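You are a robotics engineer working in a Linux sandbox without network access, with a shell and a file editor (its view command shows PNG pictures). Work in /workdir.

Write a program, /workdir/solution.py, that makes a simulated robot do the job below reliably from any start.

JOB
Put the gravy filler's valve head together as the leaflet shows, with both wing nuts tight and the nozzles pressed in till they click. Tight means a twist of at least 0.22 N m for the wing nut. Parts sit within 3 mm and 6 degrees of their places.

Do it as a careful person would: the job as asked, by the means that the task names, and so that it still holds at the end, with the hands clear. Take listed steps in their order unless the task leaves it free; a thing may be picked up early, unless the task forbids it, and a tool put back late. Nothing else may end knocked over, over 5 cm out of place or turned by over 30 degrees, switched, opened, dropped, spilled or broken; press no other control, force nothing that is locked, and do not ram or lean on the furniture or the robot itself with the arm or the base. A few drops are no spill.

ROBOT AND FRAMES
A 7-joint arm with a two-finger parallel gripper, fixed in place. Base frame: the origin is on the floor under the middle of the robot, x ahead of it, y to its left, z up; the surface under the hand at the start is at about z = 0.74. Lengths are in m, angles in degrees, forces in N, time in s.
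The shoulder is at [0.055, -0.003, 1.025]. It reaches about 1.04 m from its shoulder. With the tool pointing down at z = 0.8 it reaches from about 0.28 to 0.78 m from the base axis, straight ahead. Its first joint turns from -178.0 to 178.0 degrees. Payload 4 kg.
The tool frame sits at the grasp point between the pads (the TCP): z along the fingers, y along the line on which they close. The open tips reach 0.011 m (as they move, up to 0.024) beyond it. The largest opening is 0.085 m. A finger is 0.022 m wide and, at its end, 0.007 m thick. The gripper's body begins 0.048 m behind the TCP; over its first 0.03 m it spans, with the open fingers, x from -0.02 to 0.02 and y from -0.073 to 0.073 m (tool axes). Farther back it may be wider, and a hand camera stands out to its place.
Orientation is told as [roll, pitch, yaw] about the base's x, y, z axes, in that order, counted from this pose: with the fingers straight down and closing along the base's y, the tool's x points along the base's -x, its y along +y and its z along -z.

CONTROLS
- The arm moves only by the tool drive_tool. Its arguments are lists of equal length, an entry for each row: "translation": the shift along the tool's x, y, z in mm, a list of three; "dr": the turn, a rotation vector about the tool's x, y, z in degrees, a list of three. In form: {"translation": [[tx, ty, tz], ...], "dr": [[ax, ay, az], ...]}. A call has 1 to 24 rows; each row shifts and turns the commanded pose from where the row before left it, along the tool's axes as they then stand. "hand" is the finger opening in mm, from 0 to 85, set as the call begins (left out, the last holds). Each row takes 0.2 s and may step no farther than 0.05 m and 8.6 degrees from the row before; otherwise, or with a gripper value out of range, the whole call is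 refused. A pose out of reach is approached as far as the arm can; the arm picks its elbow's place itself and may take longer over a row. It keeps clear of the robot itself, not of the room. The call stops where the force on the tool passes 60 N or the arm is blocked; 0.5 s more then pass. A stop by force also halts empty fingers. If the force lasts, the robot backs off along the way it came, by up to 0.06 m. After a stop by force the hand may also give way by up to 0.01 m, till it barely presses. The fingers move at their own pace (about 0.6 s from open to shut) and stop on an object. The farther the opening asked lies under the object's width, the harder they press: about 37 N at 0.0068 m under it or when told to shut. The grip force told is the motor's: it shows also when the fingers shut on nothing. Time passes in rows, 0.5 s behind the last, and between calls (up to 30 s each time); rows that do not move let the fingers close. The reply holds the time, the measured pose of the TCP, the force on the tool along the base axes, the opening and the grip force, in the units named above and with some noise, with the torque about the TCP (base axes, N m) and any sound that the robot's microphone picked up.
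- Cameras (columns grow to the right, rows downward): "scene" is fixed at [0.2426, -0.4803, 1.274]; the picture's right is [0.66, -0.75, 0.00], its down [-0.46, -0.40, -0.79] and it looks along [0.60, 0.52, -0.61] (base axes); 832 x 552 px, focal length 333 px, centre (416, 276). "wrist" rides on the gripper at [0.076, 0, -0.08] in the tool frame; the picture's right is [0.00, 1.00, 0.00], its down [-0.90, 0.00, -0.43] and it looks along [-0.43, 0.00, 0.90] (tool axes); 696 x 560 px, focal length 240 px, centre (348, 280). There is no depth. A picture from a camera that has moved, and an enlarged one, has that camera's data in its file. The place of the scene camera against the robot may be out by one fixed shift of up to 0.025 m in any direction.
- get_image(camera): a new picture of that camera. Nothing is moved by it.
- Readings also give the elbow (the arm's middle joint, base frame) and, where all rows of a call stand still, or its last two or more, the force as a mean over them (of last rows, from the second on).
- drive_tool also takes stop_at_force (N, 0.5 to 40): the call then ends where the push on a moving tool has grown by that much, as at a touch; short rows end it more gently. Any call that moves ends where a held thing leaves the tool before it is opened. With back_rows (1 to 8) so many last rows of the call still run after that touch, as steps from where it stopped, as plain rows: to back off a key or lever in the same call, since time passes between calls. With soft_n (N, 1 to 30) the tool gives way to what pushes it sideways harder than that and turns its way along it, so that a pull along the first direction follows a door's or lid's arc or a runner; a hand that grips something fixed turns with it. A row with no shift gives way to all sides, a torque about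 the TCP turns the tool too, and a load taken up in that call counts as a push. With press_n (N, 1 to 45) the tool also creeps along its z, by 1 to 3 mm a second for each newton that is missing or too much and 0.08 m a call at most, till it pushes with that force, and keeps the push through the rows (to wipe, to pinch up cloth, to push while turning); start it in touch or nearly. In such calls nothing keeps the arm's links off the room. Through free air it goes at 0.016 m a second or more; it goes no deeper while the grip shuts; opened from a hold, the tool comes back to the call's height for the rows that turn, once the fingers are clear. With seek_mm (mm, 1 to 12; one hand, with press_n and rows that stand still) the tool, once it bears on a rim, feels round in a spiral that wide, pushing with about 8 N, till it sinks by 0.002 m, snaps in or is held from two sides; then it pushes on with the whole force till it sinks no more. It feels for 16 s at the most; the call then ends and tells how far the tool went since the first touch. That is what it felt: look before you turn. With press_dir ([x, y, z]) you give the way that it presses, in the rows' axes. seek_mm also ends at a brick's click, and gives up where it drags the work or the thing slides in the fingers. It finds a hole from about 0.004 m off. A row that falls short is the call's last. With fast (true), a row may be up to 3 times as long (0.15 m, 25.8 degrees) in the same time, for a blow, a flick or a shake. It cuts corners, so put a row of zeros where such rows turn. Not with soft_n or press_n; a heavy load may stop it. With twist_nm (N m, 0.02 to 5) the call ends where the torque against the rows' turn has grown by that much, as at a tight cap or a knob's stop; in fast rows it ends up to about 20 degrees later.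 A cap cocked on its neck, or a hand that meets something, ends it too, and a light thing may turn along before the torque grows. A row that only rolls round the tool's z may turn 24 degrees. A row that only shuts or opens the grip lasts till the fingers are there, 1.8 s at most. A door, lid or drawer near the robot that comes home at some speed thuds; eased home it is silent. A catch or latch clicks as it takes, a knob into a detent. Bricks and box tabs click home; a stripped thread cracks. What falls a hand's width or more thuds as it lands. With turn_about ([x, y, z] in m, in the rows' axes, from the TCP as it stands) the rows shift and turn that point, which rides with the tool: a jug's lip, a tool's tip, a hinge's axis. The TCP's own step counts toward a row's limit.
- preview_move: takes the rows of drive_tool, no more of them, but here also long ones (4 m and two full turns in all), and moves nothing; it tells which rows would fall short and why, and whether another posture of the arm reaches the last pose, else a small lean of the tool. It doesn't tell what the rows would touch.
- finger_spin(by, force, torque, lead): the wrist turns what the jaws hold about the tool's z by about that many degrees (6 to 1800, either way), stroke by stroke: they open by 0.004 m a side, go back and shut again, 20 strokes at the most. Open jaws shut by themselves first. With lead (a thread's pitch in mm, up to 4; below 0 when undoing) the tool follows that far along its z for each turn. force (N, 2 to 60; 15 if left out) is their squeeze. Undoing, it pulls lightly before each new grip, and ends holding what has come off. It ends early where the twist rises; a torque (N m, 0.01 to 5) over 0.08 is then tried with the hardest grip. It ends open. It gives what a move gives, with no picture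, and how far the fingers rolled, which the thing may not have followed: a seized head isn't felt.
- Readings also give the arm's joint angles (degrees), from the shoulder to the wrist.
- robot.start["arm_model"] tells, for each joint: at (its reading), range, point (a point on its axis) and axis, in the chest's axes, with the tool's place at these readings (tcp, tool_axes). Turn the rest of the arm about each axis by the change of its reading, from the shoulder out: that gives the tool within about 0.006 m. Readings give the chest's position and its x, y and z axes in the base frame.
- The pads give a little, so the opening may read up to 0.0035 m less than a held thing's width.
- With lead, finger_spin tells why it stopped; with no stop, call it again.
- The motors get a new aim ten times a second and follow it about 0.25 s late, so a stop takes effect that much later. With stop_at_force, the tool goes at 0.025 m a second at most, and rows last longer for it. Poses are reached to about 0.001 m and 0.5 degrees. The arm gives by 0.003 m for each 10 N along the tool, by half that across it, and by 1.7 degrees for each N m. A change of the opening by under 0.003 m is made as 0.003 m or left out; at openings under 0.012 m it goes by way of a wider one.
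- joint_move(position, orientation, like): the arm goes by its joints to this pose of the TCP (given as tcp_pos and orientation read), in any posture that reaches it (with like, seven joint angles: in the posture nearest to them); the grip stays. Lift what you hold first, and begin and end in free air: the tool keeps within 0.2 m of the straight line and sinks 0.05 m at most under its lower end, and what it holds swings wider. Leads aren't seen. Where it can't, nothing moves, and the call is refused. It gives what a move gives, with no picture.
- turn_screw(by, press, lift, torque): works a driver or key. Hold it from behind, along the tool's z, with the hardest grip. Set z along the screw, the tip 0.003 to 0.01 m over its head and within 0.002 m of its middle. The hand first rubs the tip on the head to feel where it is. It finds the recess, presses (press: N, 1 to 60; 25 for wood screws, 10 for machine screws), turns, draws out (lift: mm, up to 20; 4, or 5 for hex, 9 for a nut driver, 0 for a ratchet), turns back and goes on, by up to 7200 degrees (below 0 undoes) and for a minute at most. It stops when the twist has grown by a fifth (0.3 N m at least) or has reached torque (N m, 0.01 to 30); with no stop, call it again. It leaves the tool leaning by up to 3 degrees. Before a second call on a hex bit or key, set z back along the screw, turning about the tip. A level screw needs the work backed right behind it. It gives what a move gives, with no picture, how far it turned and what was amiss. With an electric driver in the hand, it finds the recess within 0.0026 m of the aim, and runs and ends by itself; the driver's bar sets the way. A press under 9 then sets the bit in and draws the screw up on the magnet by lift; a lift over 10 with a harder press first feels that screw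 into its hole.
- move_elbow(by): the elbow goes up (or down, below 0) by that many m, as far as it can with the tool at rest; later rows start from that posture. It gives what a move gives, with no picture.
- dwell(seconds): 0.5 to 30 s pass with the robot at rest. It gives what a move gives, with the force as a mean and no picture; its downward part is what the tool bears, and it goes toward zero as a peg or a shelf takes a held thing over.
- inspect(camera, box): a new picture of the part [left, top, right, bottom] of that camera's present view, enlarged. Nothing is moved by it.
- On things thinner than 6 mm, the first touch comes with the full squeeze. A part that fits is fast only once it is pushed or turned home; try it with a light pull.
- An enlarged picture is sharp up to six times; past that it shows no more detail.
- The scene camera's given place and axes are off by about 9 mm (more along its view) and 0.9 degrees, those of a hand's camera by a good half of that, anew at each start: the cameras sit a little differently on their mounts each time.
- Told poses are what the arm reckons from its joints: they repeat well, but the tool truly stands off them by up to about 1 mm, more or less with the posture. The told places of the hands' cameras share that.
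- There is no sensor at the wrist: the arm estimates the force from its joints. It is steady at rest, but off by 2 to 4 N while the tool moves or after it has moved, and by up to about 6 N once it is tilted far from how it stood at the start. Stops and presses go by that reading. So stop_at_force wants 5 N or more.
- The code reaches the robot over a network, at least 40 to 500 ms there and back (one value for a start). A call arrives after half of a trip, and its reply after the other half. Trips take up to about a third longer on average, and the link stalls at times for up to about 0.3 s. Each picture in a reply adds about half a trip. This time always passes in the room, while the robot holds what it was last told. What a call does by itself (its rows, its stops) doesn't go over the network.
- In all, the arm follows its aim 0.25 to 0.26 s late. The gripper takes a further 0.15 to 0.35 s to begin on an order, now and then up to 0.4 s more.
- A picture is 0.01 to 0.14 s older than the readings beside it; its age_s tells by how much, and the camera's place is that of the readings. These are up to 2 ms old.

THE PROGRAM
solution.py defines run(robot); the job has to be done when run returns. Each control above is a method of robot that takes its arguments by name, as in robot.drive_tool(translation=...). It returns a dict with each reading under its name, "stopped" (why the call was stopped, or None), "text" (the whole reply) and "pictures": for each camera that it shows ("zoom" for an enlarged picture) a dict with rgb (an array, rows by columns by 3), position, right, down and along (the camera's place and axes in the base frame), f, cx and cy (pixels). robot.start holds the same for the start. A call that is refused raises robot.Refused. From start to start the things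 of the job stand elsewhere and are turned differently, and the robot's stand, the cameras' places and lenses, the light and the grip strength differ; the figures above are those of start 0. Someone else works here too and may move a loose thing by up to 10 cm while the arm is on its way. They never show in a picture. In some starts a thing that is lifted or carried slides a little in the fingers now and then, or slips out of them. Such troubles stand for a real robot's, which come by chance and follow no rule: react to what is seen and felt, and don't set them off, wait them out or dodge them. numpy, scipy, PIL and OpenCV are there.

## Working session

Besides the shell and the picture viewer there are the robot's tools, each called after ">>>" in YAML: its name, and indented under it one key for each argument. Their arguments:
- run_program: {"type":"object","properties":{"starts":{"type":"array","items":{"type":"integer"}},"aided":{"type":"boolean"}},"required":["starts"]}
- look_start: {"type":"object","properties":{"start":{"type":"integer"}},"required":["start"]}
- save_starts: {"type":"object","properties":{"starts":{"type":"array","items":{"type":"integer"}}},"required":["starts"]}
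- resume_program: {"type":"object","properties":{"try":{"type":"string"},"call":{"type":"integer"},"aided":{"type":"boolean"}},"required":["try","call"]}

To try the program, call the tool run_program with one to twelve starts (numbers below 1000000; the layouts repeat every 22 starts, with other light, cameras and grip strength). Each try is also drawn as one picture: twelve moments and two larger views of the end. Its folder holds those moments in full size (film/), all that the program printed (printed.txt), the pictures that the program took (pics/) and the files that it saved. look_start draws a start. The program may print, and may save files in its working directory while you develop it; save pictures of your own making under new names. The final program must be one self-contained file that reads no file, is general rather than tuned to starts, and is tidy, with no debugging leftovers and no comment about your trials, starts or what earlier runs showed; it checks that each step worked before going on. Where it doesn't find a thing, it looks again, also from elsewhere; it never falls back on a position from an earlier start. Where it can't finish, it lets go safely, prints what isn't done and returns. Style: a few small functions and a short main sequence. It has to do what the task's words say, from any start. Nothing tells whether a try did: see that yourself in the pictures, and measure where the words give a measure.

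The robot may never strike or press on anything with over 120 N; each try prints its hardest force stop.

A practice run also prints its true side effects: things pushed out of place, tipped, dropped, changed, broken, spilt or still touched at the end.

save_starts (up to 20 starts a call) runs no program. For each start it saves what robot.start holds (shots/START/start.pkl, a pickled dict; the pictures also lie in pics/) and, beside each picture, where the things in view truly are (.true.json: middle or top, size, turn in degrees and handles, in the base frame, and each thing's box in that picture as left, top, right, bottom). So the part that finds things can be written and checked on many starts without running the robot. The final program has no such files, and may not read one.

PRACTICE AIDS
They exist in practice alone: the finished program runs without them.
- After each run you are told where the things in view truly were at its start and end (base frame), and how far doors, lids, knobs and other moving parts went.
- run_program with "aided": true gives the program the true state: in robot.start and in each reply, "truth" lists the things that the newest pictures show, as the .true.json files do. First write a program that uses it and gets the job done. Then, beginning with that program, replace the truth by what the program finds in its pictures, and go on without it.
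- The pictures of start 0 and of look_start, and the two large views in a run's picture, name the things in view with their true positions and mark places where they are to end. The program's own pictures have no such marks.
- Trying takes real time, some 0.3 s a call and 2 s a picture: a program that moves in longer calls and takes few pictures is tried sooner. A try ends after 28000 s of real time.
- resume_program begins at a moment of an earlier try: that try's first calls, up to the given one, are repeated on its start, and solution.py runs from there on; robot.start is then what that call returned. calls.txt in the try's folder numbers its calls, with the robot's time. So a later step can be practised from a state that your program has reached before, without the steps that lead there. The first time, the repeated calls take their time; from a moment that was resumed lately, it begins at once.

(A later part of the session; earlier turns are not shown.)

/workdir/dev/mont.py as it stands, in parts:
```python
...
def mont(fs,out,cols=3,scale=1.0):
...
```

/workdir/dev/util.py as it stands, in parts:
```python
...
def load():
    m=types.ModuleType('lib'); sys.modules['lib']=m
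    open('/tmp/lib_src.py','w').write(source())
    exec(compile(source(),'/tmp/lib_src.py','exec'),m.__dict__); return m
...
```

```bash
cd /workdir; cat dev/base.py dev/util.py dev/mont.py dev/meas3.py; cat solution.py
```

```text
import numpy as np, pickle, time
from scipy.spatial.transform import Rotation as Rot
DOWN=np.diag([-1.,1,-1])
def tool_R(o): return Rot.from_euler('xyz',o,degrees=True).as_matrix()@DOWN
def rpy(R): return Rot.from_matrix(R@DOWN).as_euler('xyz',degrees=True)
def proj(p,pt):
    d=np.array(pt)-p['position']; z=d@p['along']
    return np.stack([p['cx']+p['f']*(d@p['right'])/z, p['cy']+p['f']*(d@p['down'])/z],-1)
def box(p,pt,half):
    u,v=proj(p,pt); H,W=p['rgb'].shape[:2]
    hw=half*W/H
    u=np.clip(u,hw,W-hw); v=np.clip(v,half,H-half)
    return [float(u-hw),float(v-half),float(u+hw),float(v+half)]
class Arm:
    def __init__(s,robot):
        s.r=robot; s.last=robot.start; s.sync()
    def sync(s):
        s.p=np.array(s.last['tcp_pos']); s.R=tool_R(s.last['orientation'])
    def go(s,p,R=None,step=0.045,**kw):
        R=s.R if R is None else R
        p=np.array(p,float)
        rv=Rot.from_matrix(s.R.T@R).as_rotvec()
        n=int(max(1,np.ceil(np.linalg.norm(p-s.p)/step),np.ceil(np.degrees(np.linalg.norm(rv))/8)))
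        tr=[];dr=[]
        for i in range(n):
            Ri=s.R@Rot.from_rotvec(rv*i/n).as_matrix()
            tr.append((Ri.T@(p-s.p)/n*1000).tolist()); dr.append(np.degrees(rv/n).tolist())
        for i in range(0,n,24):
            s.last=s.r.drive_tool(translation=tr[i:i+24],dr=dr[i:i+24],**kw)
        s.p,s.R=p,R
        if s.last['stopped']: print('STOP',s.last['stopped']); s.sync()
        return s.last
    def jm(s,p,R,**kw):
        s.last=s.r.joint_move(position=list(map(float,p)),orientation=rpy(R).tolist(),**kw); s.sync(); return s.last

S=np.array([0.06,0,1.025]); L1,L2,L3=0.4208,0.3143,0.3095
LIM=np.array([[-175,175],[-126,126],[-175,175],[2,145],[-175,175],[-117,117],[-175,175.]])
def Rz(a): c,s=np.cos(a),np.sin(a); return np.array([[c,-s,0],[s,c,0],[0,0,1]])
def Ry(a): c,s=np.cos(a),np.sin(a); return np.array([[c,0,s],[0,1,0],[-s,0,c]])
def Rx(a): c,s=np.cos(a),np.sin(a); return np.array([[1,0,0],[0,c,-s],[0,s,c]])
def fk(q):
    q=np.radians(q); A=Rz(q[0])@Ry(q[1]); B=A@Rz(-q[2])@Ry(q[3]); C=B@Rz(-q[4])@Ry(q[5])@Rz(np.pi-q[6])
    return S+L1*A[:,2]+L2*B[:,2]+L3*C[:,2],C
def ik(p,R,psi=0):
    W=p-L3*R[:,2]-S; d=np.linalg.norm(W)
    if d>L1+L2-1e-3: return None
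    u=W/d; up=np.array([0,0,1.])-u*u[2]; up/=np.linalg.norm(up); side=np.cross(u,up)
    a=(d*d+L1*L1-L2*L2)/(2*d); E=a*u+np.sqrt(max(L1*L1-a*a,0))*(up*np.cos(psi)+side*np.sin(psi))
    q1=np.arctan2(E[1],E[0]); q2=np.arccos(E[2]/L1); A=Rz(q1)@Ry(q2)
    f=A.T@(W-E)/L2; q3=-np.arctan2(f[1],f[0]); q4=np.arccos(np.clip(f[2],-1,1)); B=A@Rz(-q3)@Ry(q4)
    t=B.T@R[:,2]; q5=-np.arctan2(t[1],t[0]); q6=np.arccos(t[2])
    M=(B@Rz(-q5)@Ry(q6)).T@R; q7=np.pi-np.arctan2(M[1,0],M[0,0])
    return (np.degrees([q1,q2,q3,q4,q5,q6,q7])+180)%360-180
def margin(q): return -99 if q is None else min((q-LIM[:,0]).min(),(LIM[:,1]-q).min())
def best_ik(p,R):
    c=[(min(margin(q),20)-abs(ps)*0.2,i,q) for i,ps in enumerate(range(-60,61,10)) for q in [ik(p,R,np.radians(ps))]]
    return max(c)[2]
CAM=np.array([0.0768,0,-0.082])
def grip_R(yaw,tilt):
    "yaw: heading of the tool's x (camera side); tilt>0 lifts the camera side"
    return Rz(np.radians(yaw+180))@Ry(np.radians(tilt))@DOWN
def aim(target,R,dist,ang=15):
    "TCP that puts target at dist from the camera, on the ray ang degrees from tool z toward -x"
    d=np.array([-np.sin(np.radians(ang)),0,np.cos(np.radians(ang))])
    return np.array(target)-R@(CAM+dist*d)
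import glob,pickle,sys,types,time
import numpy as np, cv2
sys.path.insert(0,'/workdir/dev')
from mont import mont
np.set_printoptions(precision=2,suppress=True,linewidth=200)
def source(): return ''.join(open(f).read() for f in sorted(glob.glob('/workdir/src/*.py')))
def load():
    m=types.ModuleType('lib'); sys.modules['lib']=m
    open('/tmp/lib_src.py','w').write(source())
    exec(compile(source(),'/tmp/lib_src.py','exec'),m.__dict__); return m
def draw(view,items,zoom=1,crop=None,gamma=1):
    im=cv2.resize(view.rgb,None,fx=zoom,fy=zoom,interpolation=cv2.INTER_CUBIC)
    if gamma!=1: im=(255*(im/255)**gamma).astype(np.uint8)
    for it in items:
        shape,T=it[:2]; col=it[2] if len(it)>2 else (255,0,255)
        P,D,w=(a[0] for a in shape.outline(T[None],view.eye))
        for p,ww in zip((view.project(P)+0.5)*zoom-0.5,w):
            if ww>0.1 and abs(p).max()<9000: cv2.circle(im,(int(p[0]*16),int(p[1]*16)),12,col,-1,cv2.LINE_AA,4)
        if len(it)>3:
            p=view.project(T[:3,3])*zoom
            if abs(p).max()<9000: cv2.putText(im,it[3],(int(p[0])+12,int(p[1])-12),0,0.45,col,1,cv2.LINE_AA)
    if crop is not None:
        c=view.project(crop[0])*zoom; h=int(crop[1]*view.scale(crop[0])*zoom)
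        im=cv2.getRectSubPix(im,(2*h,2*h),(float(c[0]),float(c[1])))
        if len(crop)>2: im=cv2.resize(im,(crop[2],crop[2]),interpolation=cv2.INTER_AREA)
    return im
import sys,glob
from PIL import Image, ImageDraw
def mont(fs,out,cols=3,scale=1.0):
    ims=[Image.open(f).convert('RGB') if isinstance(f,str) else Image.fromarray(f) for f in fs]
    w=int(max(i.width for i in ims)*scale);h=int(max(i.height for i in ims)*scale)
    rows=(len(ims)+cols-1)//cols
    W=Image.new('RGB',(w*cols,h*rows))
    for i,(m,f) in enumerate(zip(ims,fs)):
        m=m.resize((int(m.width*scale),int(m.height*scale)),Image.LANCZOS)
        ImageDraw.Draw(m).text((3,3),f.split('/')[-1] if isinstance(f,str) else str(i),fill=(255,0,255))
        W.paste(m,((i%cols)*w,(i//cols)*h))
    W.save(out)
if __name__=='__main__':
    mont(sys.argv[3:],'/workdir/pics/m1.png',int(sys.argv[1]),float(sys.argv[2]))
import sys; sys.path.insert(0,'/workdir/dev')
from util import *
m=load(); globals().update({k:v for k,v in m.__dict__.items() if not k.startswith('__')})
def views(d,x):
    L=pickle.load(open(f'/workdir/runs/{d}/log.pkl','rb'))
    E=motion(np.r_[x[:3],np.radians(x[3:6])],np.zeros(3))
    return [View(l[2],E) for l in L],L
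x0=np.array([-6.35,0.93,-13.29,-0.3,0.06,-0.27]); x21=np.array([-2.16,-4.57,2.23,-0.42,-0.02,0.08])
V,L=views('006_start0',x0)
def measure(name,vs,T,rings,reach=0.7):
    print(name,T[:3,3],T[:3,2])
    for ri in rings:
        r,z=ri[:2]; x=ri[2] if len(ri)>2 else 0
        for it in range(4):
            sh=Shape(marks=[ring(r,z,x)]); sh.solids=[types.SimpleNamespace(holds=s.holds,limbs=lambda e:()) for s in CUR.solids]; sh.clear=CUR.clear
            out=[match_edges(v,sh,T,reach) for v in vs]
            P,a,mi,w,c=map(np.concatenate,zip(*out))
            if len(P)<8: break
            q=apply(inv(T),P); rad=unit((q-[x,0,0])*[1,1,0])@T[:3,:3].T
            J=np.c_[(a*rad).sum(1),a@T[:3,2],a@T[:3,0]]
            s=robust_step(J,mi,w*c,0.15,np.diag([0.05,0.05,1e6 if x==0 else 0.05]),np.zeros(3)); r+=s[0]; z+=s[1]; x+=s[2] if x else 0
        else: print(f'   {ri} -> r {r:.2f} z {z:.2f} x {x:.2f} n {len(P)} clear {c.mean():.2f} mad {np.median(abs(mi)):.2f}')
def rr(l): return [tuple(p) for p in l.outside.tolist()+l.bore.tolist()]
ims=[]
def go(name,sh,vs,T,rings,half=30):
    global CUR; CUR=sh
    T=refine(vs,sh,T,(4,3,3,2,2,1.3,1.3,0.9,0.6,0.6,0.6)); measure(name,vs,T,rings); print('  agree',[round(agreement(v,sh,T),2) for v in vs])
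    for v in vs[:3]: ims.append(draw(v,[(sh,T)],2,(T[:3,3],half,480)))
    return T
seat=Shape([Lathe(mirrored([(15,10),(14.2,11)]),mirrored([(5.3,9.5),(6.6,11)]))])
pop=Shape([Lathe(mirrored([(12,4.2),(11.2,5),(5,5),(5,17.7),(3.7,19)]))])
tube=Shape([Lathe(mirrored([(20,24.5)]),mirrored([(16,23),(17.2,24.5)]))],clear=0.4)
noz=Shape([Lathe([(6.5,-22),(8,-20),(8,-12),(12.5,-12),(12.5,2),(11.3,3.5),(5.7,22)],[(3.8,-22),(3.8,22)])])
wing=[(9,-9.7),(18.7,-4.5),(21,7.5),(20.3,10.7),(17.3,12.3),(14,12),(11.8,10),(8.3,2)]
nut=Shape([Lathe([(9.4,-12.5),(9.2,1.5)],[(4.3,-12.5),(4.3,1.5)]),Slab(wing,2.5),Slab([(-x,z) for x,z in wing[::-1]],2.5)])
spring=Shape([Lathe(mirrored([(8.7,12)]),mirrored([(6.3,12)]))])
if __name__=='__main__':
    go('seat',seat,V[14:17],pose(p=(616,265,769)),rr(seat.solids[0]),22)
    go('pop',pop,V[20:23],pose(p=(461,184,759)),rr(pop.solids[0]),22)
    go('tube',tube,V[26:29],pose(p=(466,-301,782.5)),rr(tube.solids[0]))
    go('tube',tube,V[29:32],pose(p=(540,-429,764.5)),rr(tube.solids[0]))
    go('noz',noz,V[37:40],pose(turn(Z,84)@turn(X,-90),(677.5,-174,752.5)),rr(noz.solids[0]))
    go('nut',nut,V[32:34],pose(turn(Z,98)@turn(X,90),(766,-294,749.4)),rr(nut.solids[0]),26)
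    go('nut',nut,V[34:37],pose(turn(Z,-5),(618,-175,752.5)),rr(nut.solids[0]),26)
    go('spring',spring,V[23:26],pose(p=(491,286,753)),rr(spring.solids[0]),20)
    mont([ims[i] for i in (1,4,7,10,12,13,15,16,17,18,20,21)],'pics/m1.png',4,1)
import sys; sys.path.insert(0,'/workdir/dev')
from base import *
def run(robot):
    t0=time.time()
    a=Arm(robot); log=[]
    def shot(tag,pt,half):
        r0=a.go(a.p)
        R=tool_R(r0['orientation']); p=np.array(r0['tcp_pos'])
        cam=dict(position=p+R@CAM,right=R[:,1],down=R@[-.9026,0,-.4305],along=R@[-.4305,0,.9026],f=240,cx=348,cy=280,rgb=np.zeros((560,696,3)))
        r=robot.inspect(camera='wrist',box=box(cam,pt,half))
        log.append((tag,{k:v for k,v in r0.items() if k!='pictures'},r['pictures']['zoom'],None))
    B=np.array([0.55,0.03,0.77])
    R=grip_R(0,20); p=aim(B,R,0.3,15); a.jm(p,R,like=best_ik(p,R).tolist())
    for yaw,tilt,d,off in ((0,20,0.3,(0,0)),(0,20,0.22,(0,0)),(0,20,0.42,(0,0)),(0,20,0.25,(0,0.2)),(0,20,0.25,(0,-0.2)),(0,20,0.25,(-0.15,0)),(0,0,0.25,(0.1,0)),(0,0,0.25,(0,0.1)),(0,0,0.25,(0,-0.1)),
        (80,0,0.25,(0,0)),(150,0,0.25,(0,0)),(0,0,0.25,(0,0)),(-80,0,0.25,(0,0)),(-150,0,0.25,(0,0)),(-60,35,0.26,(0,0)),(0,45,0.26,(0,0)),(60,35,0.26,(0,0))):
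        R=grip_R(yaw,tilt); p=aim(B+[*off,0],R,d,15); a.go(p,R); shot('body',B,100*0.25/d)
    for h in (85,60,40,20,0):
        a.go(a.p,hand=h); shot('fingers',a.p+a.R[:,2]*0.01,130)
    pickle.dump(log,open('log.pkl','wb')); print(time.time()-t0)
```

View /workdir/start0/pics/000_scene.png

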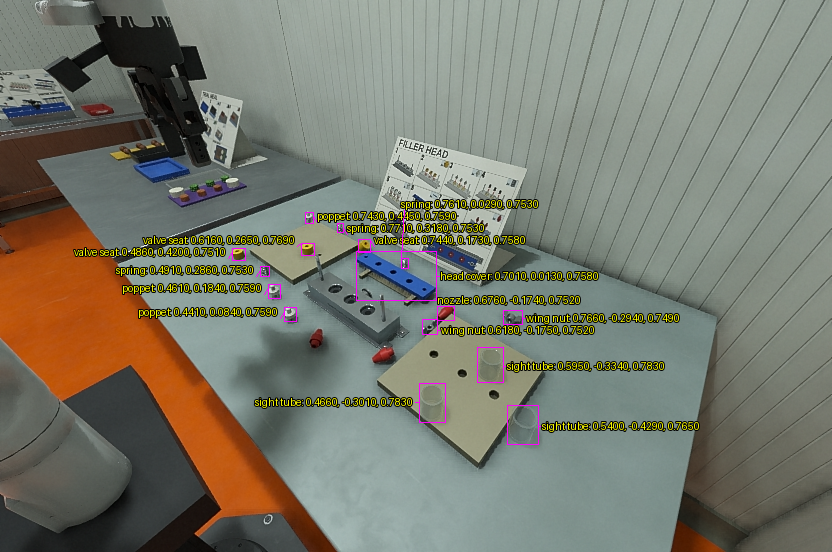

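View /workdir/start0/pics/000_wrist.png

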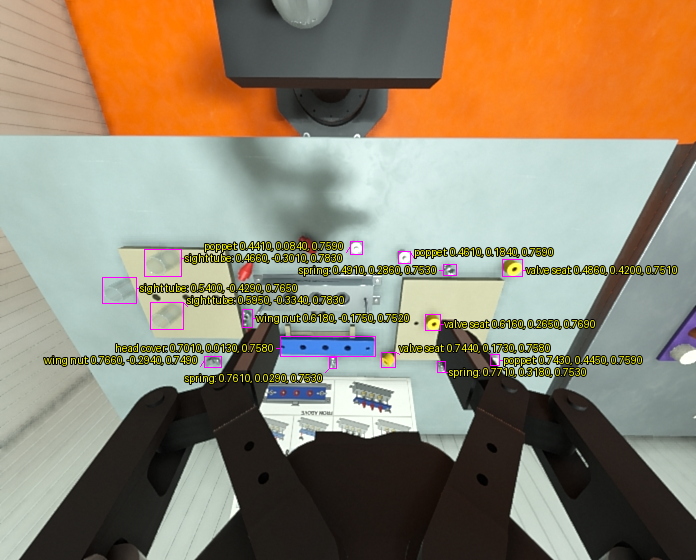

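```bash
cd /workdir; cat > dev/lay.py <<'EOF'
import json,glob,sys,numpy as np
def things(s):
    out=[]
    for f in sorted(glob.glob(f'/workdir/shots/{s}/pics/*.true.json')):
        d=json.load(open(f))
        L=d if isinstance(d,list) else d.get('things',d)
        for t in L:
            if not any(t['name']==o['name'] and np.allclose(t['centre'],o['centre'],atol=1e-3) for o in out): out.append(t)
    return out
if __name__=='__main__':
    print(json.dumps(things(0)[:3]))
    for s in range(22):
        T=things(s); ab={'valve seat':'Se','poppet':'Po','spring':'Sp','sight tube':'Tu','head cover':'Co','wing nut':'Nu','nozzle':'No'}
        print(s,' '.join(f"{ab.get(t['name'],t['name'])}({np.hypot(*t['centre'][:2])*1000:.0f},{np.degrees(np.arctan2(t['centre'][1],t['centre'][0])):.0f},{t['centre'][2]*1000-740:.0f},t{t.get('tilt',0):.0f})" for t in sorted(T,key=lambda t:t['name'])))
EOF
python3 dev/lay.py
```

```text
[{"name": "valve seat", "centre": [0.616, 0.265, 0.769], "size": [0.03, 0.03, 0.022], "yaw": 89.0, "tilt": 0, "foot_top_z": [0.758, 0.78], "box": [301, 243, 314, 255]}, {"name": "valve seat", "centre": [0.486, 0.42, 0.751], "size": [0.03, 0.03, 0.022], "yaw": -177.0, "tilt": 0, "foot_top_z": [0.74, 0.762], "box": [232, 248, 245, 260]}, {"name": "valve seat", "centre": [0.744, 0.173, 0.758], "size": [0.03, 0.03, 0.022], "yaw": 67.0, "tilt": 46, "foot_top_z": [0.735, 0.78], "box": [358, 239, 370, 252]}]
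0 Co(701,1,18,t0) No(698,-14,12,t90) Po(866,31,19,t0) Po(496,22,19,t0) Po(449,11,19,t0) Tu(555,-33,43,t0) Tu(690,-38,25,t0) Tu(682,-29,43,t0) Sp(834,22,13,t0) Sp(568,30,13,t0) Sp(762,2,13,t0) Se(671,23,29,t0) Se(642,41,11,t0) Se(764,13,18,t46) Nu(820,-21,9,t90) Nu(642,-16,12,t0)
1 Co(705,7,18,t0) No(422,-33,12,t90) Po(699,55,19,t0) Po(456,23,19,t0) Po(779,18,19,t0) Tu(636,-5,20,t90) Tu(680,-13,43,t0) Tu(661,-20,43,t0) Sp(851,39,13,t0) Sp(717,25,31,t0) Sp(654,33,31,t0) Se(867,27,11,t0) Se(595,27,11,t0) Se(492,16,11,t0) Nu(493,-20,9,t90) Nu(651,-31,27,t90)
2 Co(682,8,18,t0) No(685,-5,13,t90) Po(778,19,19,t0) Po(874,40,19,t0) Po(763,15,19,t0) Tu(627,-4,20,t90) Tu(594,-16,43,t0) Tu(536,-24,25,t0) Sp(763,12,13,t0) Sp(548,28,13,t0) Sp(495,17,13,t0) Se(690,39,29,t0) Se(556,34,11,t0) Se(498,23,11,t0) Nu(640,15,9,t90) Nu(848,-18,9,t90)
3 Co(717,-1,18,t0) No(466,-27,12,t90) Po(585,14,23,t0) Po(467,28,19,t0) Po(898,25,19,t0) Tu(710,-28,43,t0) Tu(856,-21,20,t90) Tu(522,-20,25,t0) Sp(772,12,13,t0) Sp(807,17,13,t0) Sp(661,41,13,t0) Se(757,27,29,t0) Se(757,36,11,t0) Se(641,25,29,t0) Nu(688,-23,27,t90) Nu(483,-9,9,t90)
4 Co(677,2,18,t0) No(428,-5,12,t90) Po(522,32,19,t0) Po(706,17,19,t0) Po(905,23,19,t0) Tu(690,-35,25,t0) Tu(814,-18,25,t0) Tu(774,-33,20,t90) Sp(773,40,13,t0) Sp(529,27,9,t90) Sp(750,5,13,t0) Se(824,32,29,t0) Se(652,13,15,t90) Se(487,3,11,t0) Nu(576,-11,9,t90) Nu(840,-26,9,t90)
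5 Co(755,-18,18,t0) No(916,-29,12,t90) Po(657,27,19,t0) Po(713,-5,19,t0) Po(446,-20,19,t0) Tu(892,-48,25,t0) Tu(984,-39,25,t0) Tu(739,-30,25,t0) Sp(724,1,31,t0) Sp(495,9,13,t0) Sp(617,7,31,t0) Se(668,8,29,t0) Se(778,18,11,t0) Se(505,-15,11,t0) Nu(595,-35,9,t90) Nu(775,-43,27,t90)
6 Co(715,4,18,t0) No(578,-40,12,t90) Po(551,40,19,t0) Po(772,34,19,t0) Po(425,21,19,t0) Tu(786,-35,25,t0) Tu(766,-12,25,t0) Tu(694,-20,42,t0) Sp(755,20,31,t0) Sp(700,16,31,t0) Sp(858,33,13,t0) Se(764,26,29,t0) Se(628,16,15,t90) Se(571,30,11,t0) Nu(652,-14,9,t90) Nu(540,-26,9,t90)
7 Co(665,-1,18,t0) No(847,-21,12,t90) Po(621,16,12,t118) Po(439,20,19,t0) Po(491,22,12,t118) Tu(562,-16,20,t90) Tu(669,-23,43,t0) Tu(624,-40,25,t0) Sp(713,26,31,t0) Sp(844,18,13,t0) Sp(770,33,31,t0) Se(736,38,11,t0) Se(601,20,15,t90) Se(624,44,11,t0) Nu(579,-29,13,t68) Nu(759,-13,12,t0)
8 Co(681,-8,18,t0) No(944,-29,12,t90) No(715,-21,12,t90) Po(564,36,19,t0) Po(733,33,19,t0) Po(779,-17,19,t0) Tu(585,-36,25,t0) Tu(680,-30,43,t0) Tu(768,-28,43,t0) Sp(741,7,31,t0) Sp(539,32,13,t0) Sp(493,13,13,t0) Se(553,4,15,t90) Se(521,19,15,t90) Se(616,-5,11,t0) Nu(762,-47,9,t90)
9 Co(740,-5,18,t0) No(423,-14,12,t90) Po(695,8,19,t0) Po(922,14,19,t0) Po(751,35,12,t118) Tu(677,-7,20,t90) Tu(884,-34,25,t0) Tu(647,-43,20,t90) Sp(802,30,13,t0) Sp(755,28,31,t0) Sp(542,14,13,t0) Se(728,8,11,t180) Se(528,25,15,t90) Se(597,35,15,t90) Nu(622,-32,27,t90) Nu(690,-16,9,t90)
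10 Co(710,-1,18,t0) No(858,-16,12,t90) Po(896,28,19,t0) Po(469,37,19,t0) Po(470,-4,12,t90) Tu(810,-34,25,t0) Tu(664,-11,20,t90) Tu(542,-29,20,t90) Sp(718,26,31,t0) Sp(620,6,13,t0) Sp(851,27,13,t0) Se(515,18,11,t0) Se(489,10,11,t0) Se(711,41,11,t0) Nu(640,-23,27,t90) Nu(598,-33,13,t70)
11 Co(677,4,18,t0) No(388,-18,12,t90) Po(488,14,19,t0) Po(773,10,19,t0) Po(618,-1,19,t0) Tu(477,-8,25,t0) Tu(748,-34,20,t90) Tu(562,-32,25,t0) Sp(795,26,31,t0) Sp(688,45,13,t0) Sp(744,26,31,t0) Se(624,37,17,t43) Se(846,21,11,t0) Se(840,35,11,t0) Nu(553,-17,27,t90) Nu(713,-10,9,t90)
12 Co(704,-73,18,t0) No(437,-64,12,t90) Po(801,-67,19,t0) Po(558,-65,19,t0) Po(857,-67,19,t0) Tu(610,-116,20,t90) Tu(474,-75,25,t0) Tu(690,-96,43,t0) Sp(743,-62,13,t0) Sp(674,-68,13,t0) Sp(719,-56,13,t0) Se(706,-61,11,t0) Se(669,-55,15,t90) Se(752,-39,11,t0) Nu(770,-93,9,t90) Nu(770,-98,12,t0)
13 Co(697,3,18,t0) No(458,-32,12,t90) Po(574,38,19,t0) Po(899,27,12,t118) Po(410,21,19,t0) Tu(666,-37,25,t0) Tu(699,-19,43,t0) Tu(725,-33,25,t0) Sp(680,29,31,t0) Sp(662,42,13,t0) Sp(909,31,13,t0) Se(614,21,11,t0) Se(729,34,29,t0) Se(778,17,11,t0) Nu(541,-28,9,t90) Nu(856,-26,9,t90)
14 Co(626,3,13,t18) No(545,-42,12,t90) Po(541,27,19,t0) Po(775,14,19,t0) Po(846,24,19,t0) Tu(706,14,20,t90) Tu(768,-33,20,t90) Tu(538,-28,25,t0) Sp(635,19,9,t90) Sp(570,37,13,t0) Sp(494,6,13,t0) Se(754,41,11,t0) Se(607,38,15,t90) Se(646,24,29,t0) Nu(682,-35,9,t90) Nu(485,-38,9,t90)
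15 Co(689,-1,18,t0) No(429,4,12,t90) Po(614,5,19,t0) Po(443,12,19,t0) Po(780,34,19,t0) Tu(593,-23,20,t90) Tu(809,-32,43,t0) Tu(897,-35,25,t0) Sp(754,4,13,t0) Sp(748,17,31,t0) Sp(536,25,13,t0) Se(561,35,11,t0) Se(849,21,11,t0) Se(607,21,29,t0) Nu(606,-35,9,t90) Nu(802,-26,27,t90)
16 Co(721,-7,18,t0) No(701,-21,12,t90) Po(495,31,19,t0) Po(522,21,19,t0) Po(544,39,19,t0) Tu(593,-31,25,t0) Tu(789,-24,43,t0) Tu(516,-26,25,t0) Sp(796,13,13,t0) Sp(635,7,13,t0) Sp(742,29,13,t0) Se(711,26,29,t0) Se(469,9,11,t0) Se(785,22,29,t0) Nu(646,-25,9,t90) Nu(710,-34,27,t90)
17 Co(671,7,18,t0) No(612,-32,12,t90) Po(762,10,19,t0) Po(595,23,12,t62) Po(909,39,19,t0) Tu(737,-4,25,t0) Tu(691,-22,43,t0) Tu(703,-29,25,t0) Sp(832,36,31,t0) Sp(594,30,13,t0) Sp(660,23,13,t0) Se(635,41,15,t90) Se(653,46,11,t0) Se(935,32,11,t0) Nu(611,-15,27,t90) Nu(542,-24,9,t90)
18 Co(682,-8,18,t0) No(461,-6,12,t90) Po(832,16,19,t0) Po(733,5,19,t0) Po(732,28,19,t0) Tu(761,-42,43,t0) Tu(628,-40,20,t90) Tu(645,-18,20,t90) Sp(724,23,31,t0) Sp(642,7,13,t0) Sp(829,21,13,t0) Se(641,35,11,t180) Se(755,1,11,t0) Se(496,11,11,t0) Nu(672,-47,9,t90) Nu(662,-30,27,t90)
19 Co(692,6,18,t0) No(605,2,12,t90) Po(813,46,19,t0) Po(656,51,19,t0) Po(475,17,19,t0) Tu(466,11,20,t90) Tu(684,-9,43,t0) Tu(756,-27,25,t0) Sp(739,35,31,t0) Sp(519,20,9,t90) Sp(766,9,13,t0) Se(874,25,15,t90) Se(724,30,29,t0) Se(785,25,29,t0) Nu(590,-19,27,t90) Nu(614,-31,13,t65)
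20 Co(675,0,18,t0) No(410,-12,12,t90) Po(516,29,19,t0) Po(550,38,19,t0) Po(863,23,19,t0) Tu(861,-24,25,t0) Tu(560,-35,20,t90) Tu(472,-13,25,t0) Sp(755,15,31,t0) Sp(752,6,13,t0) Sp(773,36,13,t0) Se(495,9,11,t0) Se(537,17,13,t11) Se(712,32,29,t0) Nu(626,-12,9,t90) Nu(675,-12,9,t90)
21 Co(673,6,18,t0) No(876,-17,12,t90) Po(713,47,19,t0) Po(761,6,19,t0) Po(523,24,19,t0) Tu(604,-25,43,t0) Tu(547,-30,25,t0) Tu(678,-36,25,t0) Sp(897,27,13,t0) Sp(802,33,31,t0) Sp(621,38,13,t0) Se(852,24,11,t0) Se(566,21,17,t77) Se(571,34,11,t180) Nu(761,-30,9,t90) Nu(494,-11,12,t0)
```

```bash
cd /workdir; python3 - <<'EOF'
import sys; sys.path.insert(0,'dev')
from mont import mont
from PIL import Image
import numpy as np,glob
ims=[]
for s in range(0,12):
    f=glob.glob(f'shots/{s}/pics/*scene.png')[0]
    ims.append(np.array(Image.open(f).convert('RGB'))[110:530,130:730])
mont(ims,'pics/m1.png',3,1.0)
EOF
```

```text
(no output)
```

View /workdir/pics/m1.png

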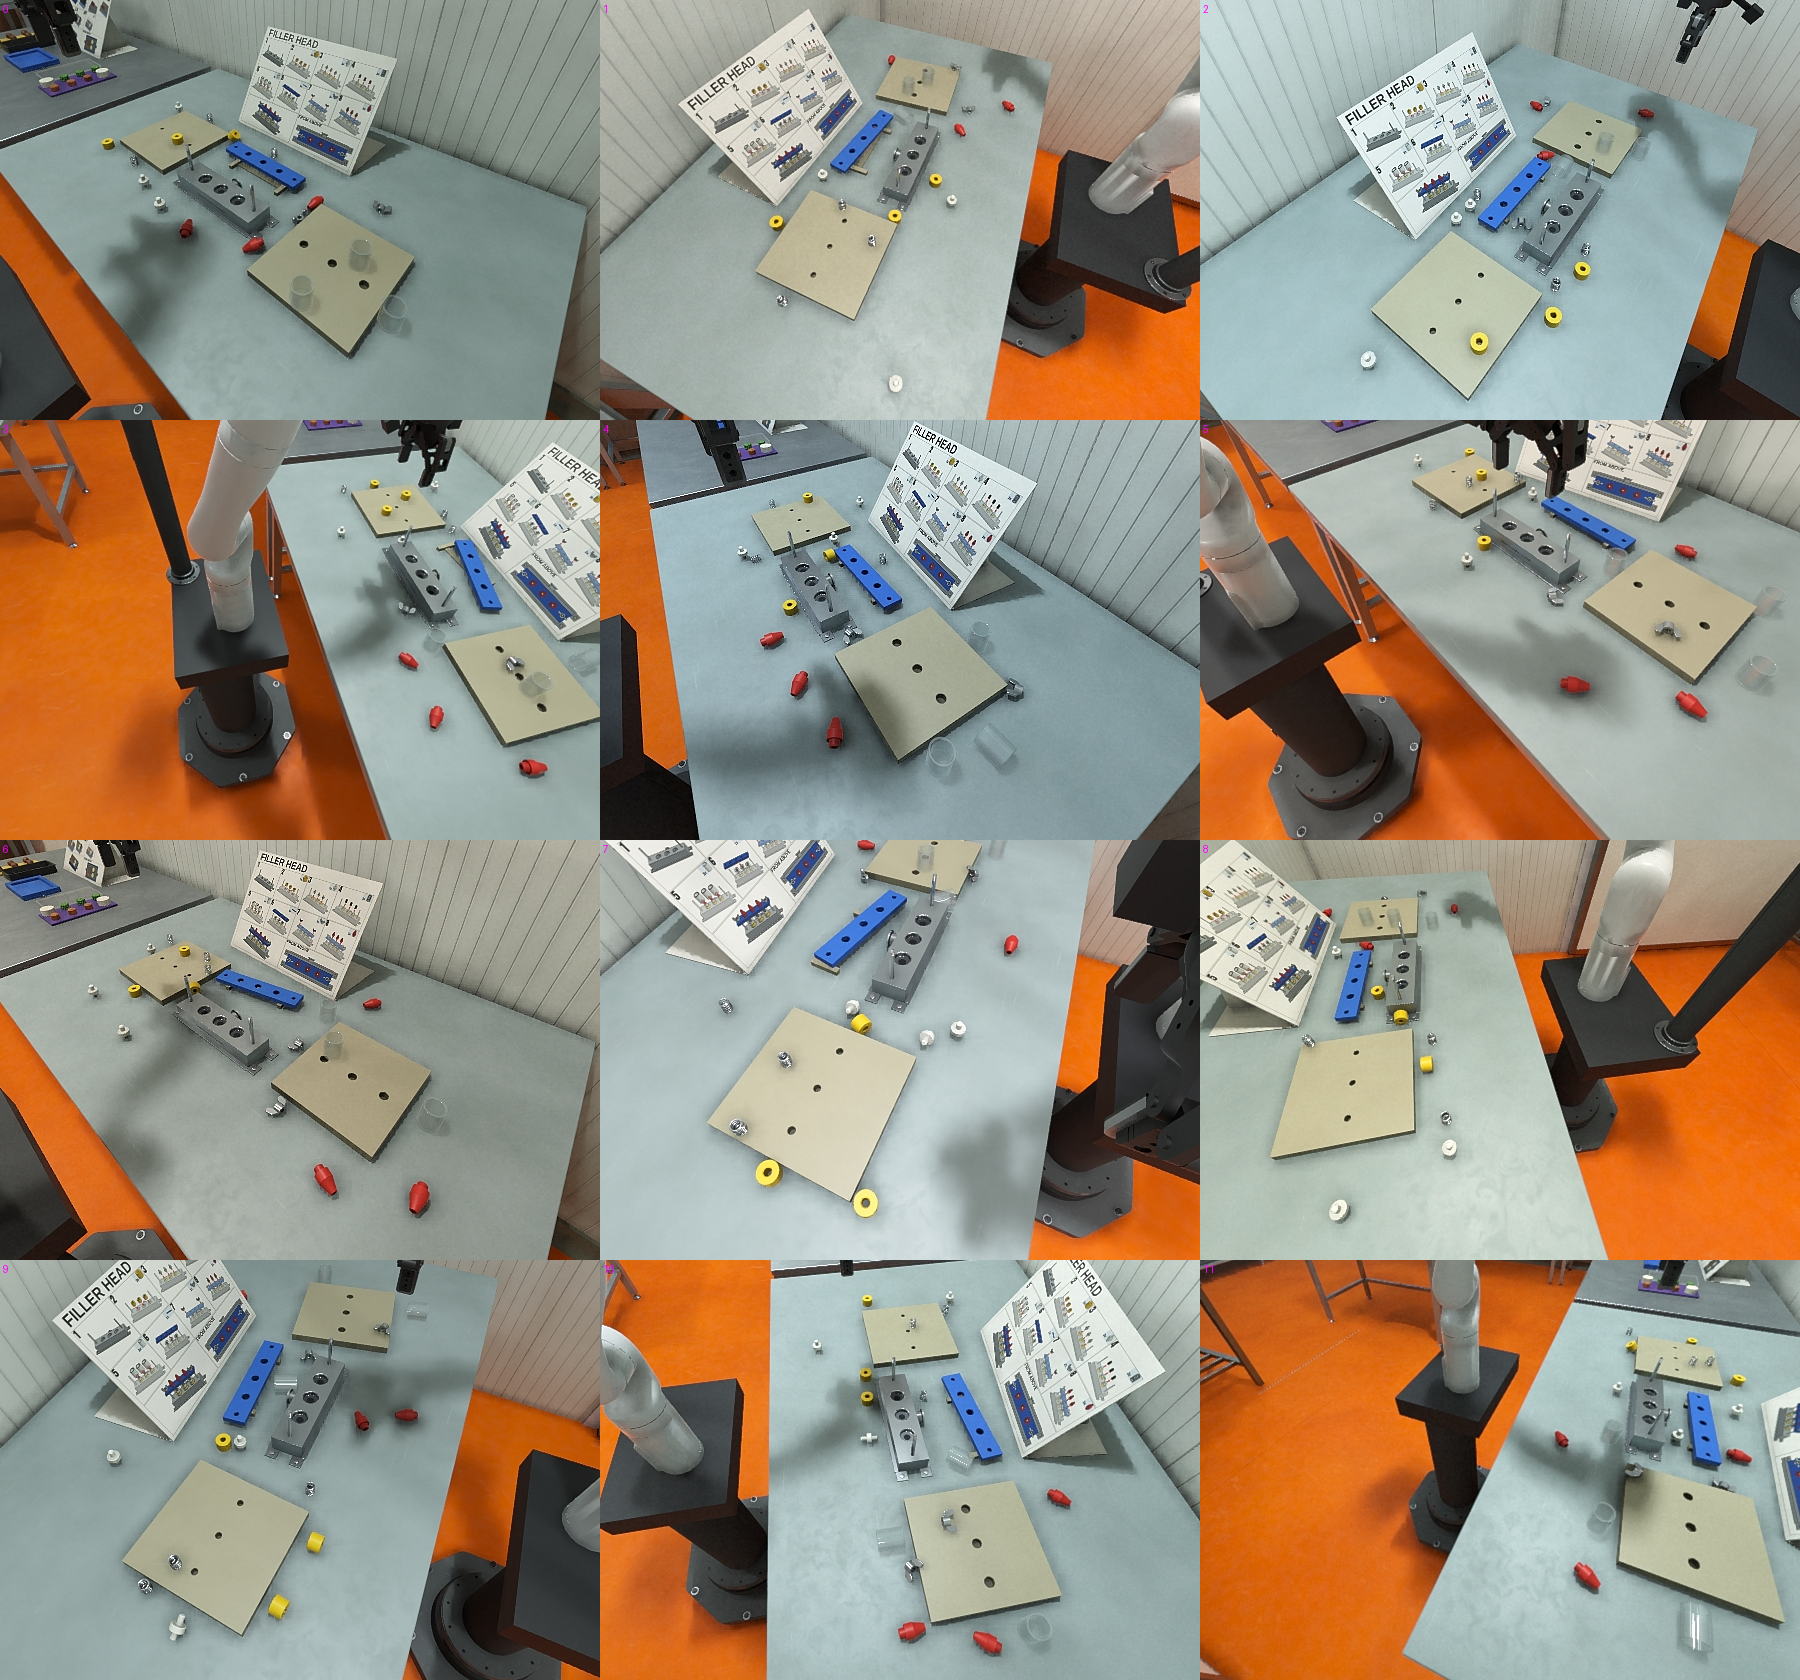

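```bash
cd /workdir; python3 - <<'EOF'
import pickle,glob,numpy as np
np.set_printoptions(precision=3,suppress=True,linewidth=200)
for s in range(0,26):
    d=pickle.load(open(f'shots/{s}/start.pkl','rb'))
    m=d['arm_model']
    if s==0: print(m); print({k:v for k,v in d.items() if k not in('pictures','arm_model','text')})
    J=m['joints'] if 'joints' in m else m
    try: print(s,np.array(d['chest position']),np.array(J[0]['point']),np.array(d['tcp_pos']),np.array(d['orientation']),np.array(d['joint angles']).round(), round(d['pictures']['wrist']['f'],1))
    except Exception as e: print(e)
seen=set()
for f in glob.glob('runs/00[67]*/log.pkl'):
    for l in pickle.load(open(f,'rb')):
        for t in l[3] or []:
            if t['name'] in('drying board','leaflet','cover rest') or 'body' in t['name']:
                k=(f,t['name'],tuple(t['centre']))
                if k not in seen: seen.add(k); print(f,t['name'],t['centre'],t['size'],t['yaw'],t['tilt'])
EOF
```

```text
{'at': [-57.67, 18.14, -93.71, 88.0, 18.11, 93.08, 144.8], 'range': [[-175.0, 175.0], [-126.0, 126.0], [-175.0, 175.0], [2.0, 145.0], [-175.0, 175.0], [-117.0, 117.0], [-175.0, 175.0]], 'point': [[0.06, 0.0, -0.1284], [0.0555, -0.0029, 0.0], [0.0851, -0.0616, 0.1999], [0.1165, -0.1121, 0.4018], [0.2829, 0.0129, 0.4149], [0.3692, 0.0741, 0.4206], [0.369, 0.0742, 0.2531]], 'axis': [[0.0, 0.0, 1.0], [0.8449, 0.5349, 0.0], [-0.1665, 0.263, -0.9503], [-0.562, 0.7666, 0.3106], [-0.8156, -0.5762, -0.0533], [-0.5771, 0.8167, 0.0002], [0.0005, 0.0001, 1.0]], 'slides': [False, False, False, False, False, False, False], 'tcp': [0.369, 0.0742, 0.1111], 'tool_axes': [[-1.0, -0.0008, 0.0005], [-0.0008, 1.0, -0.0001], [-0.0005, -0.0001, -1.0]]}
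{'stopped': None, 'time_s': 0.0, 'tcp_pos': [0.3689, 0.0741, 1.136], 'orientation': [0.0, 0.0, 0.0], 'contact_force': [0.0, 0.0, 0.0], 'wrist_torque': [0.0, 0.0, 0.0], 'width': 0.0853, 'gripper_force': 0.1, 'joint angles': [-57.7, 18.1, -93.7, 88.0, 18.1, 93.1, 144.8], 'elbow': [0.1169, -0.1122, 1.4272], 'chest position': [-0.0001, -0.0, 1.0247], 'chest axes': [[1.0, 0.0, 0.0], [0.0, 1.0, 0.0], [0.0, 0.0, 1.0]]}
0
0
0
0
0
0
0
0
0
0
0
0
0
0
0
0
0
0
0
0
0
0
0
0
0
0
```

```bash
cd /workdir; python3 - <<'EOF'
import pickle,glob,numpy as np
np.set_printoptions(precision=3,suppress=True,linewidth=200)
for s in range(0,26):
    d=pickle.load(open(f'shots/{s}/start.pkl','rb'))
    m=d['arm_model']
    print(s,np.array(d['chest position']),np.array(m['point'][0]),np.array(d['tcp_pos']),np.array(d['orientation']),np.array(d['joint angles']).round(), round(d['pictures']['wrist']['f'],1))
import json
for f in sorted(glob.glob('runs/00*/*')): 
    if '006' in f or '007_start7' in f: print(f)
L=pickle.load(open('runs/006_start0/log.pkl','rb'))
print(set(t['name'] for l in L for t in (l[3] or [])))
EOF
grep -rh "drying board\|leaflet\|cover rest" runs/*/printed.txt runs/*/*.txt shots/*/pics/*.json 2>/dev/null | cut -c1-300 | head
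```

```text
0 [-0.    -0.     1.025] [ 0.06   0.    -0.128] [0.369 0.074 1.136] [0. 0. 0.] [-58.  18. -94.  88.  18.  93. 145.] 240.0
1 [-0.     0.     1.025] [ 0.06   0.    -0.128] [ 0.386 -0.25   1.12 ] [ 0.  -0.2 -0.1] [ -16.   14.   29.   78.   -7.   89. -136.] 240.0
2 [-0.     0.     1.025] [ 0.06   0.    -0.128] [ 0.483 -0.249  1.039] [-0.1  0.   0.1] [  -8.   28.   37.   76.  -16.   82. -136.] 240.0
3 [0.    0.    1.025] [ 0.06   0.    -0.128] [0.457 0.053 1.061] [ 0.   0.  -0.1] [-36.  24. -64.  88.  21.  82. 151.] 240.0
4 [ 0.    -0.     1.025] [ 0.06   0.    -0.128] [ 0.445 -0.116  1.135] [0. 0. 0.] [   8.   13.   32.   77.   -7.   92. -156.] 240.0
5 [-0.     0.     1.025] [ 0.06   0.    -0.128] [ 0.383 -0.339  1.05 ] [ 0.   0.  -0.1] [ -33.   22.   21.   79.   -8.   80. -126.] 240.0
6 [ 0.    -0.     1.025] [ 0.06   0.    -0.128] [0.513 0.18  1.087] [0. 0. 0.] [  4.  27. -32.  67.  14.  89. 148.] 240.0
7 [ 0.    -0.     1.025] [ 0.06   0.    -0.128] [0.312 0.338 1.089] [0.  0.  0.2] [ 54.  15.   1.  81.  -0.  84. 127.] 240.0
8 [ 0.    -0.     1.025] [ 0.06   0.    -0.128] [ 0.353 -0.307  1.094] [0. 0. 0.] [ -38.   15.   12.   80.   -3.   85. -130.] 240.0
9 [-0.     0.     1.025] [ 0.06   0.    -0.128] [ 0.459 -0.033  1.12 ] [ 0.  -0.1 -0.1] [124. -41.  78.  81.  42. 104. 143.] 240.0
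10 [-0.    -0.     1.025] [ 0.06   0.    -0.128] [0.462 0.152 1.074] [-0.2  0.   0. ] [-10.  22. -46.  81.  16.  84. 145.] 240.0
11 [ 0.    -0.     1.025] [ 0.06   0.    -0.128] [ 0.457 -0.051  1.107] [ 0.1 -0.1 -0.1] [  14.   12.   27.   83.   -6.   86. -166.] 240.0
12 [0.    0.    1.025] [ 0.06   0.    -0.128] [ 0.264 -0.41   1.036] [0.  0.  0.1] [ -64.   21.    0.   82.   -0.   77. -116.] 240.0
13 [-0.     0.     1.025] [ 0.06   0.    -0.128] [0.505 0.035 1.028] [0. 0. 0.] [-34.  34. -67.  84.  32.  82. 147.] 240.0
14 [ 0.    -0.     1.025] [ 0.06   0.    -0.128] [0.513 0.181 1.089] [ 0.1  0.  -0.1] [  0.  29. -39.  66.  18.  90. 145.] 240.0
15 [-0.    -0.     1.025] [ 0.06   0.    -0.128] [0.43  0.125 1.045] [ 0.   0.  -0.1] [-16.  17. -45.  92.  12.  76. 149.] 240.0
16 [0.    0.    1.025] [ 0.06   0.    -0.128] [0.447 0.106 1.09 ] [-0.1  0.   0. ] [-30.  25. -69.  83.  23.  88. 142.] 240.0
17 [-0.     0.     1.025] [ 0.06   0.    -0.128] [0.375 0.025 1.124] [ 0.   0.  -0.1] [106. -23.  74.  94.  22.  93. 148.] 240.0
18 [0.    0.    1.025] [ 0.06   0.    -0.128] [ 0.439 -0.32   1.072] [-0.1  0.   0.1] [ -29.   26.   19.   69.   -8.   86. -133.] 240.0
19 [0.    0.    1.025] [ 0.06   0.    -0.128] [ 0.449 -0.099  1.107] [ 0.   0.  -0.1] [  -1.   12.   17.   82.   -4.   86. -162.] 240.0
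20 [ 0.    -0.     1.025] [ 0.06   0.    -0.128] [0.328 0.291 1.119] [ 0.  -0.1  0. ] [ 48.  11.   1.  80.  -0.  88. 133.] 240.0
21 [-0.    -0.     1.025] [ 0.06   0.    -0.128] [0.226 0.352 1.03 ] [0. 0. 0.] [ 63.  12.  -2.  95.   0.  72. 115.] 240.0
22 [0.    0.    1.025] [ 0.06   0.    -0.128] [ 0.432 -0.157  1.098] [0. 0. 0.] [   5.   14.   36.   84.   -8.   86. -148.] 240.0
23 [-0.    -0.     1.025] [ 0.06   0.    -0.128] [0.393 0.237 1.12 ] [0.1 0.  0. ] [ 27.  14. -11.  78.   2.  89. 142.] 240.0
24 [-0.    -0.     1.025] [ 0.06   0.    -0.128] [ 0.449 -0.096  1.056] [0.  0.1 0. ] [  11.   14.   32.   91.   -8.   78. -158.] 240.0
25 [0.    0.    1.025] [ 0.06   0.    -0.128] [0.471 0.099 1.029] [ 0.   0.  -0.1] [-28.  29. -64.  88.  27.  79. 141.] 240.0
runs/006_start0/calls.txt
runs/006_start0/film
runs/006_start0/film.png
runs/006_start0/log.pkl
runs/006_start0/pics
runs/006_start0/printed.txt
runs/006_start0/solution.py
runs/007_start7/calls.txt
runs/007_start7/film
runs/007_start7/film.png
runs/007_start7/log.pkl
runs/007_start7/pics
runs/007_start7/printed.txt
runs/007_start7/solution.py
{'wing nut', 'head cover', 'nozzle', 'sight tube', 'valve seat', 'spring', 'poppet'}
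```

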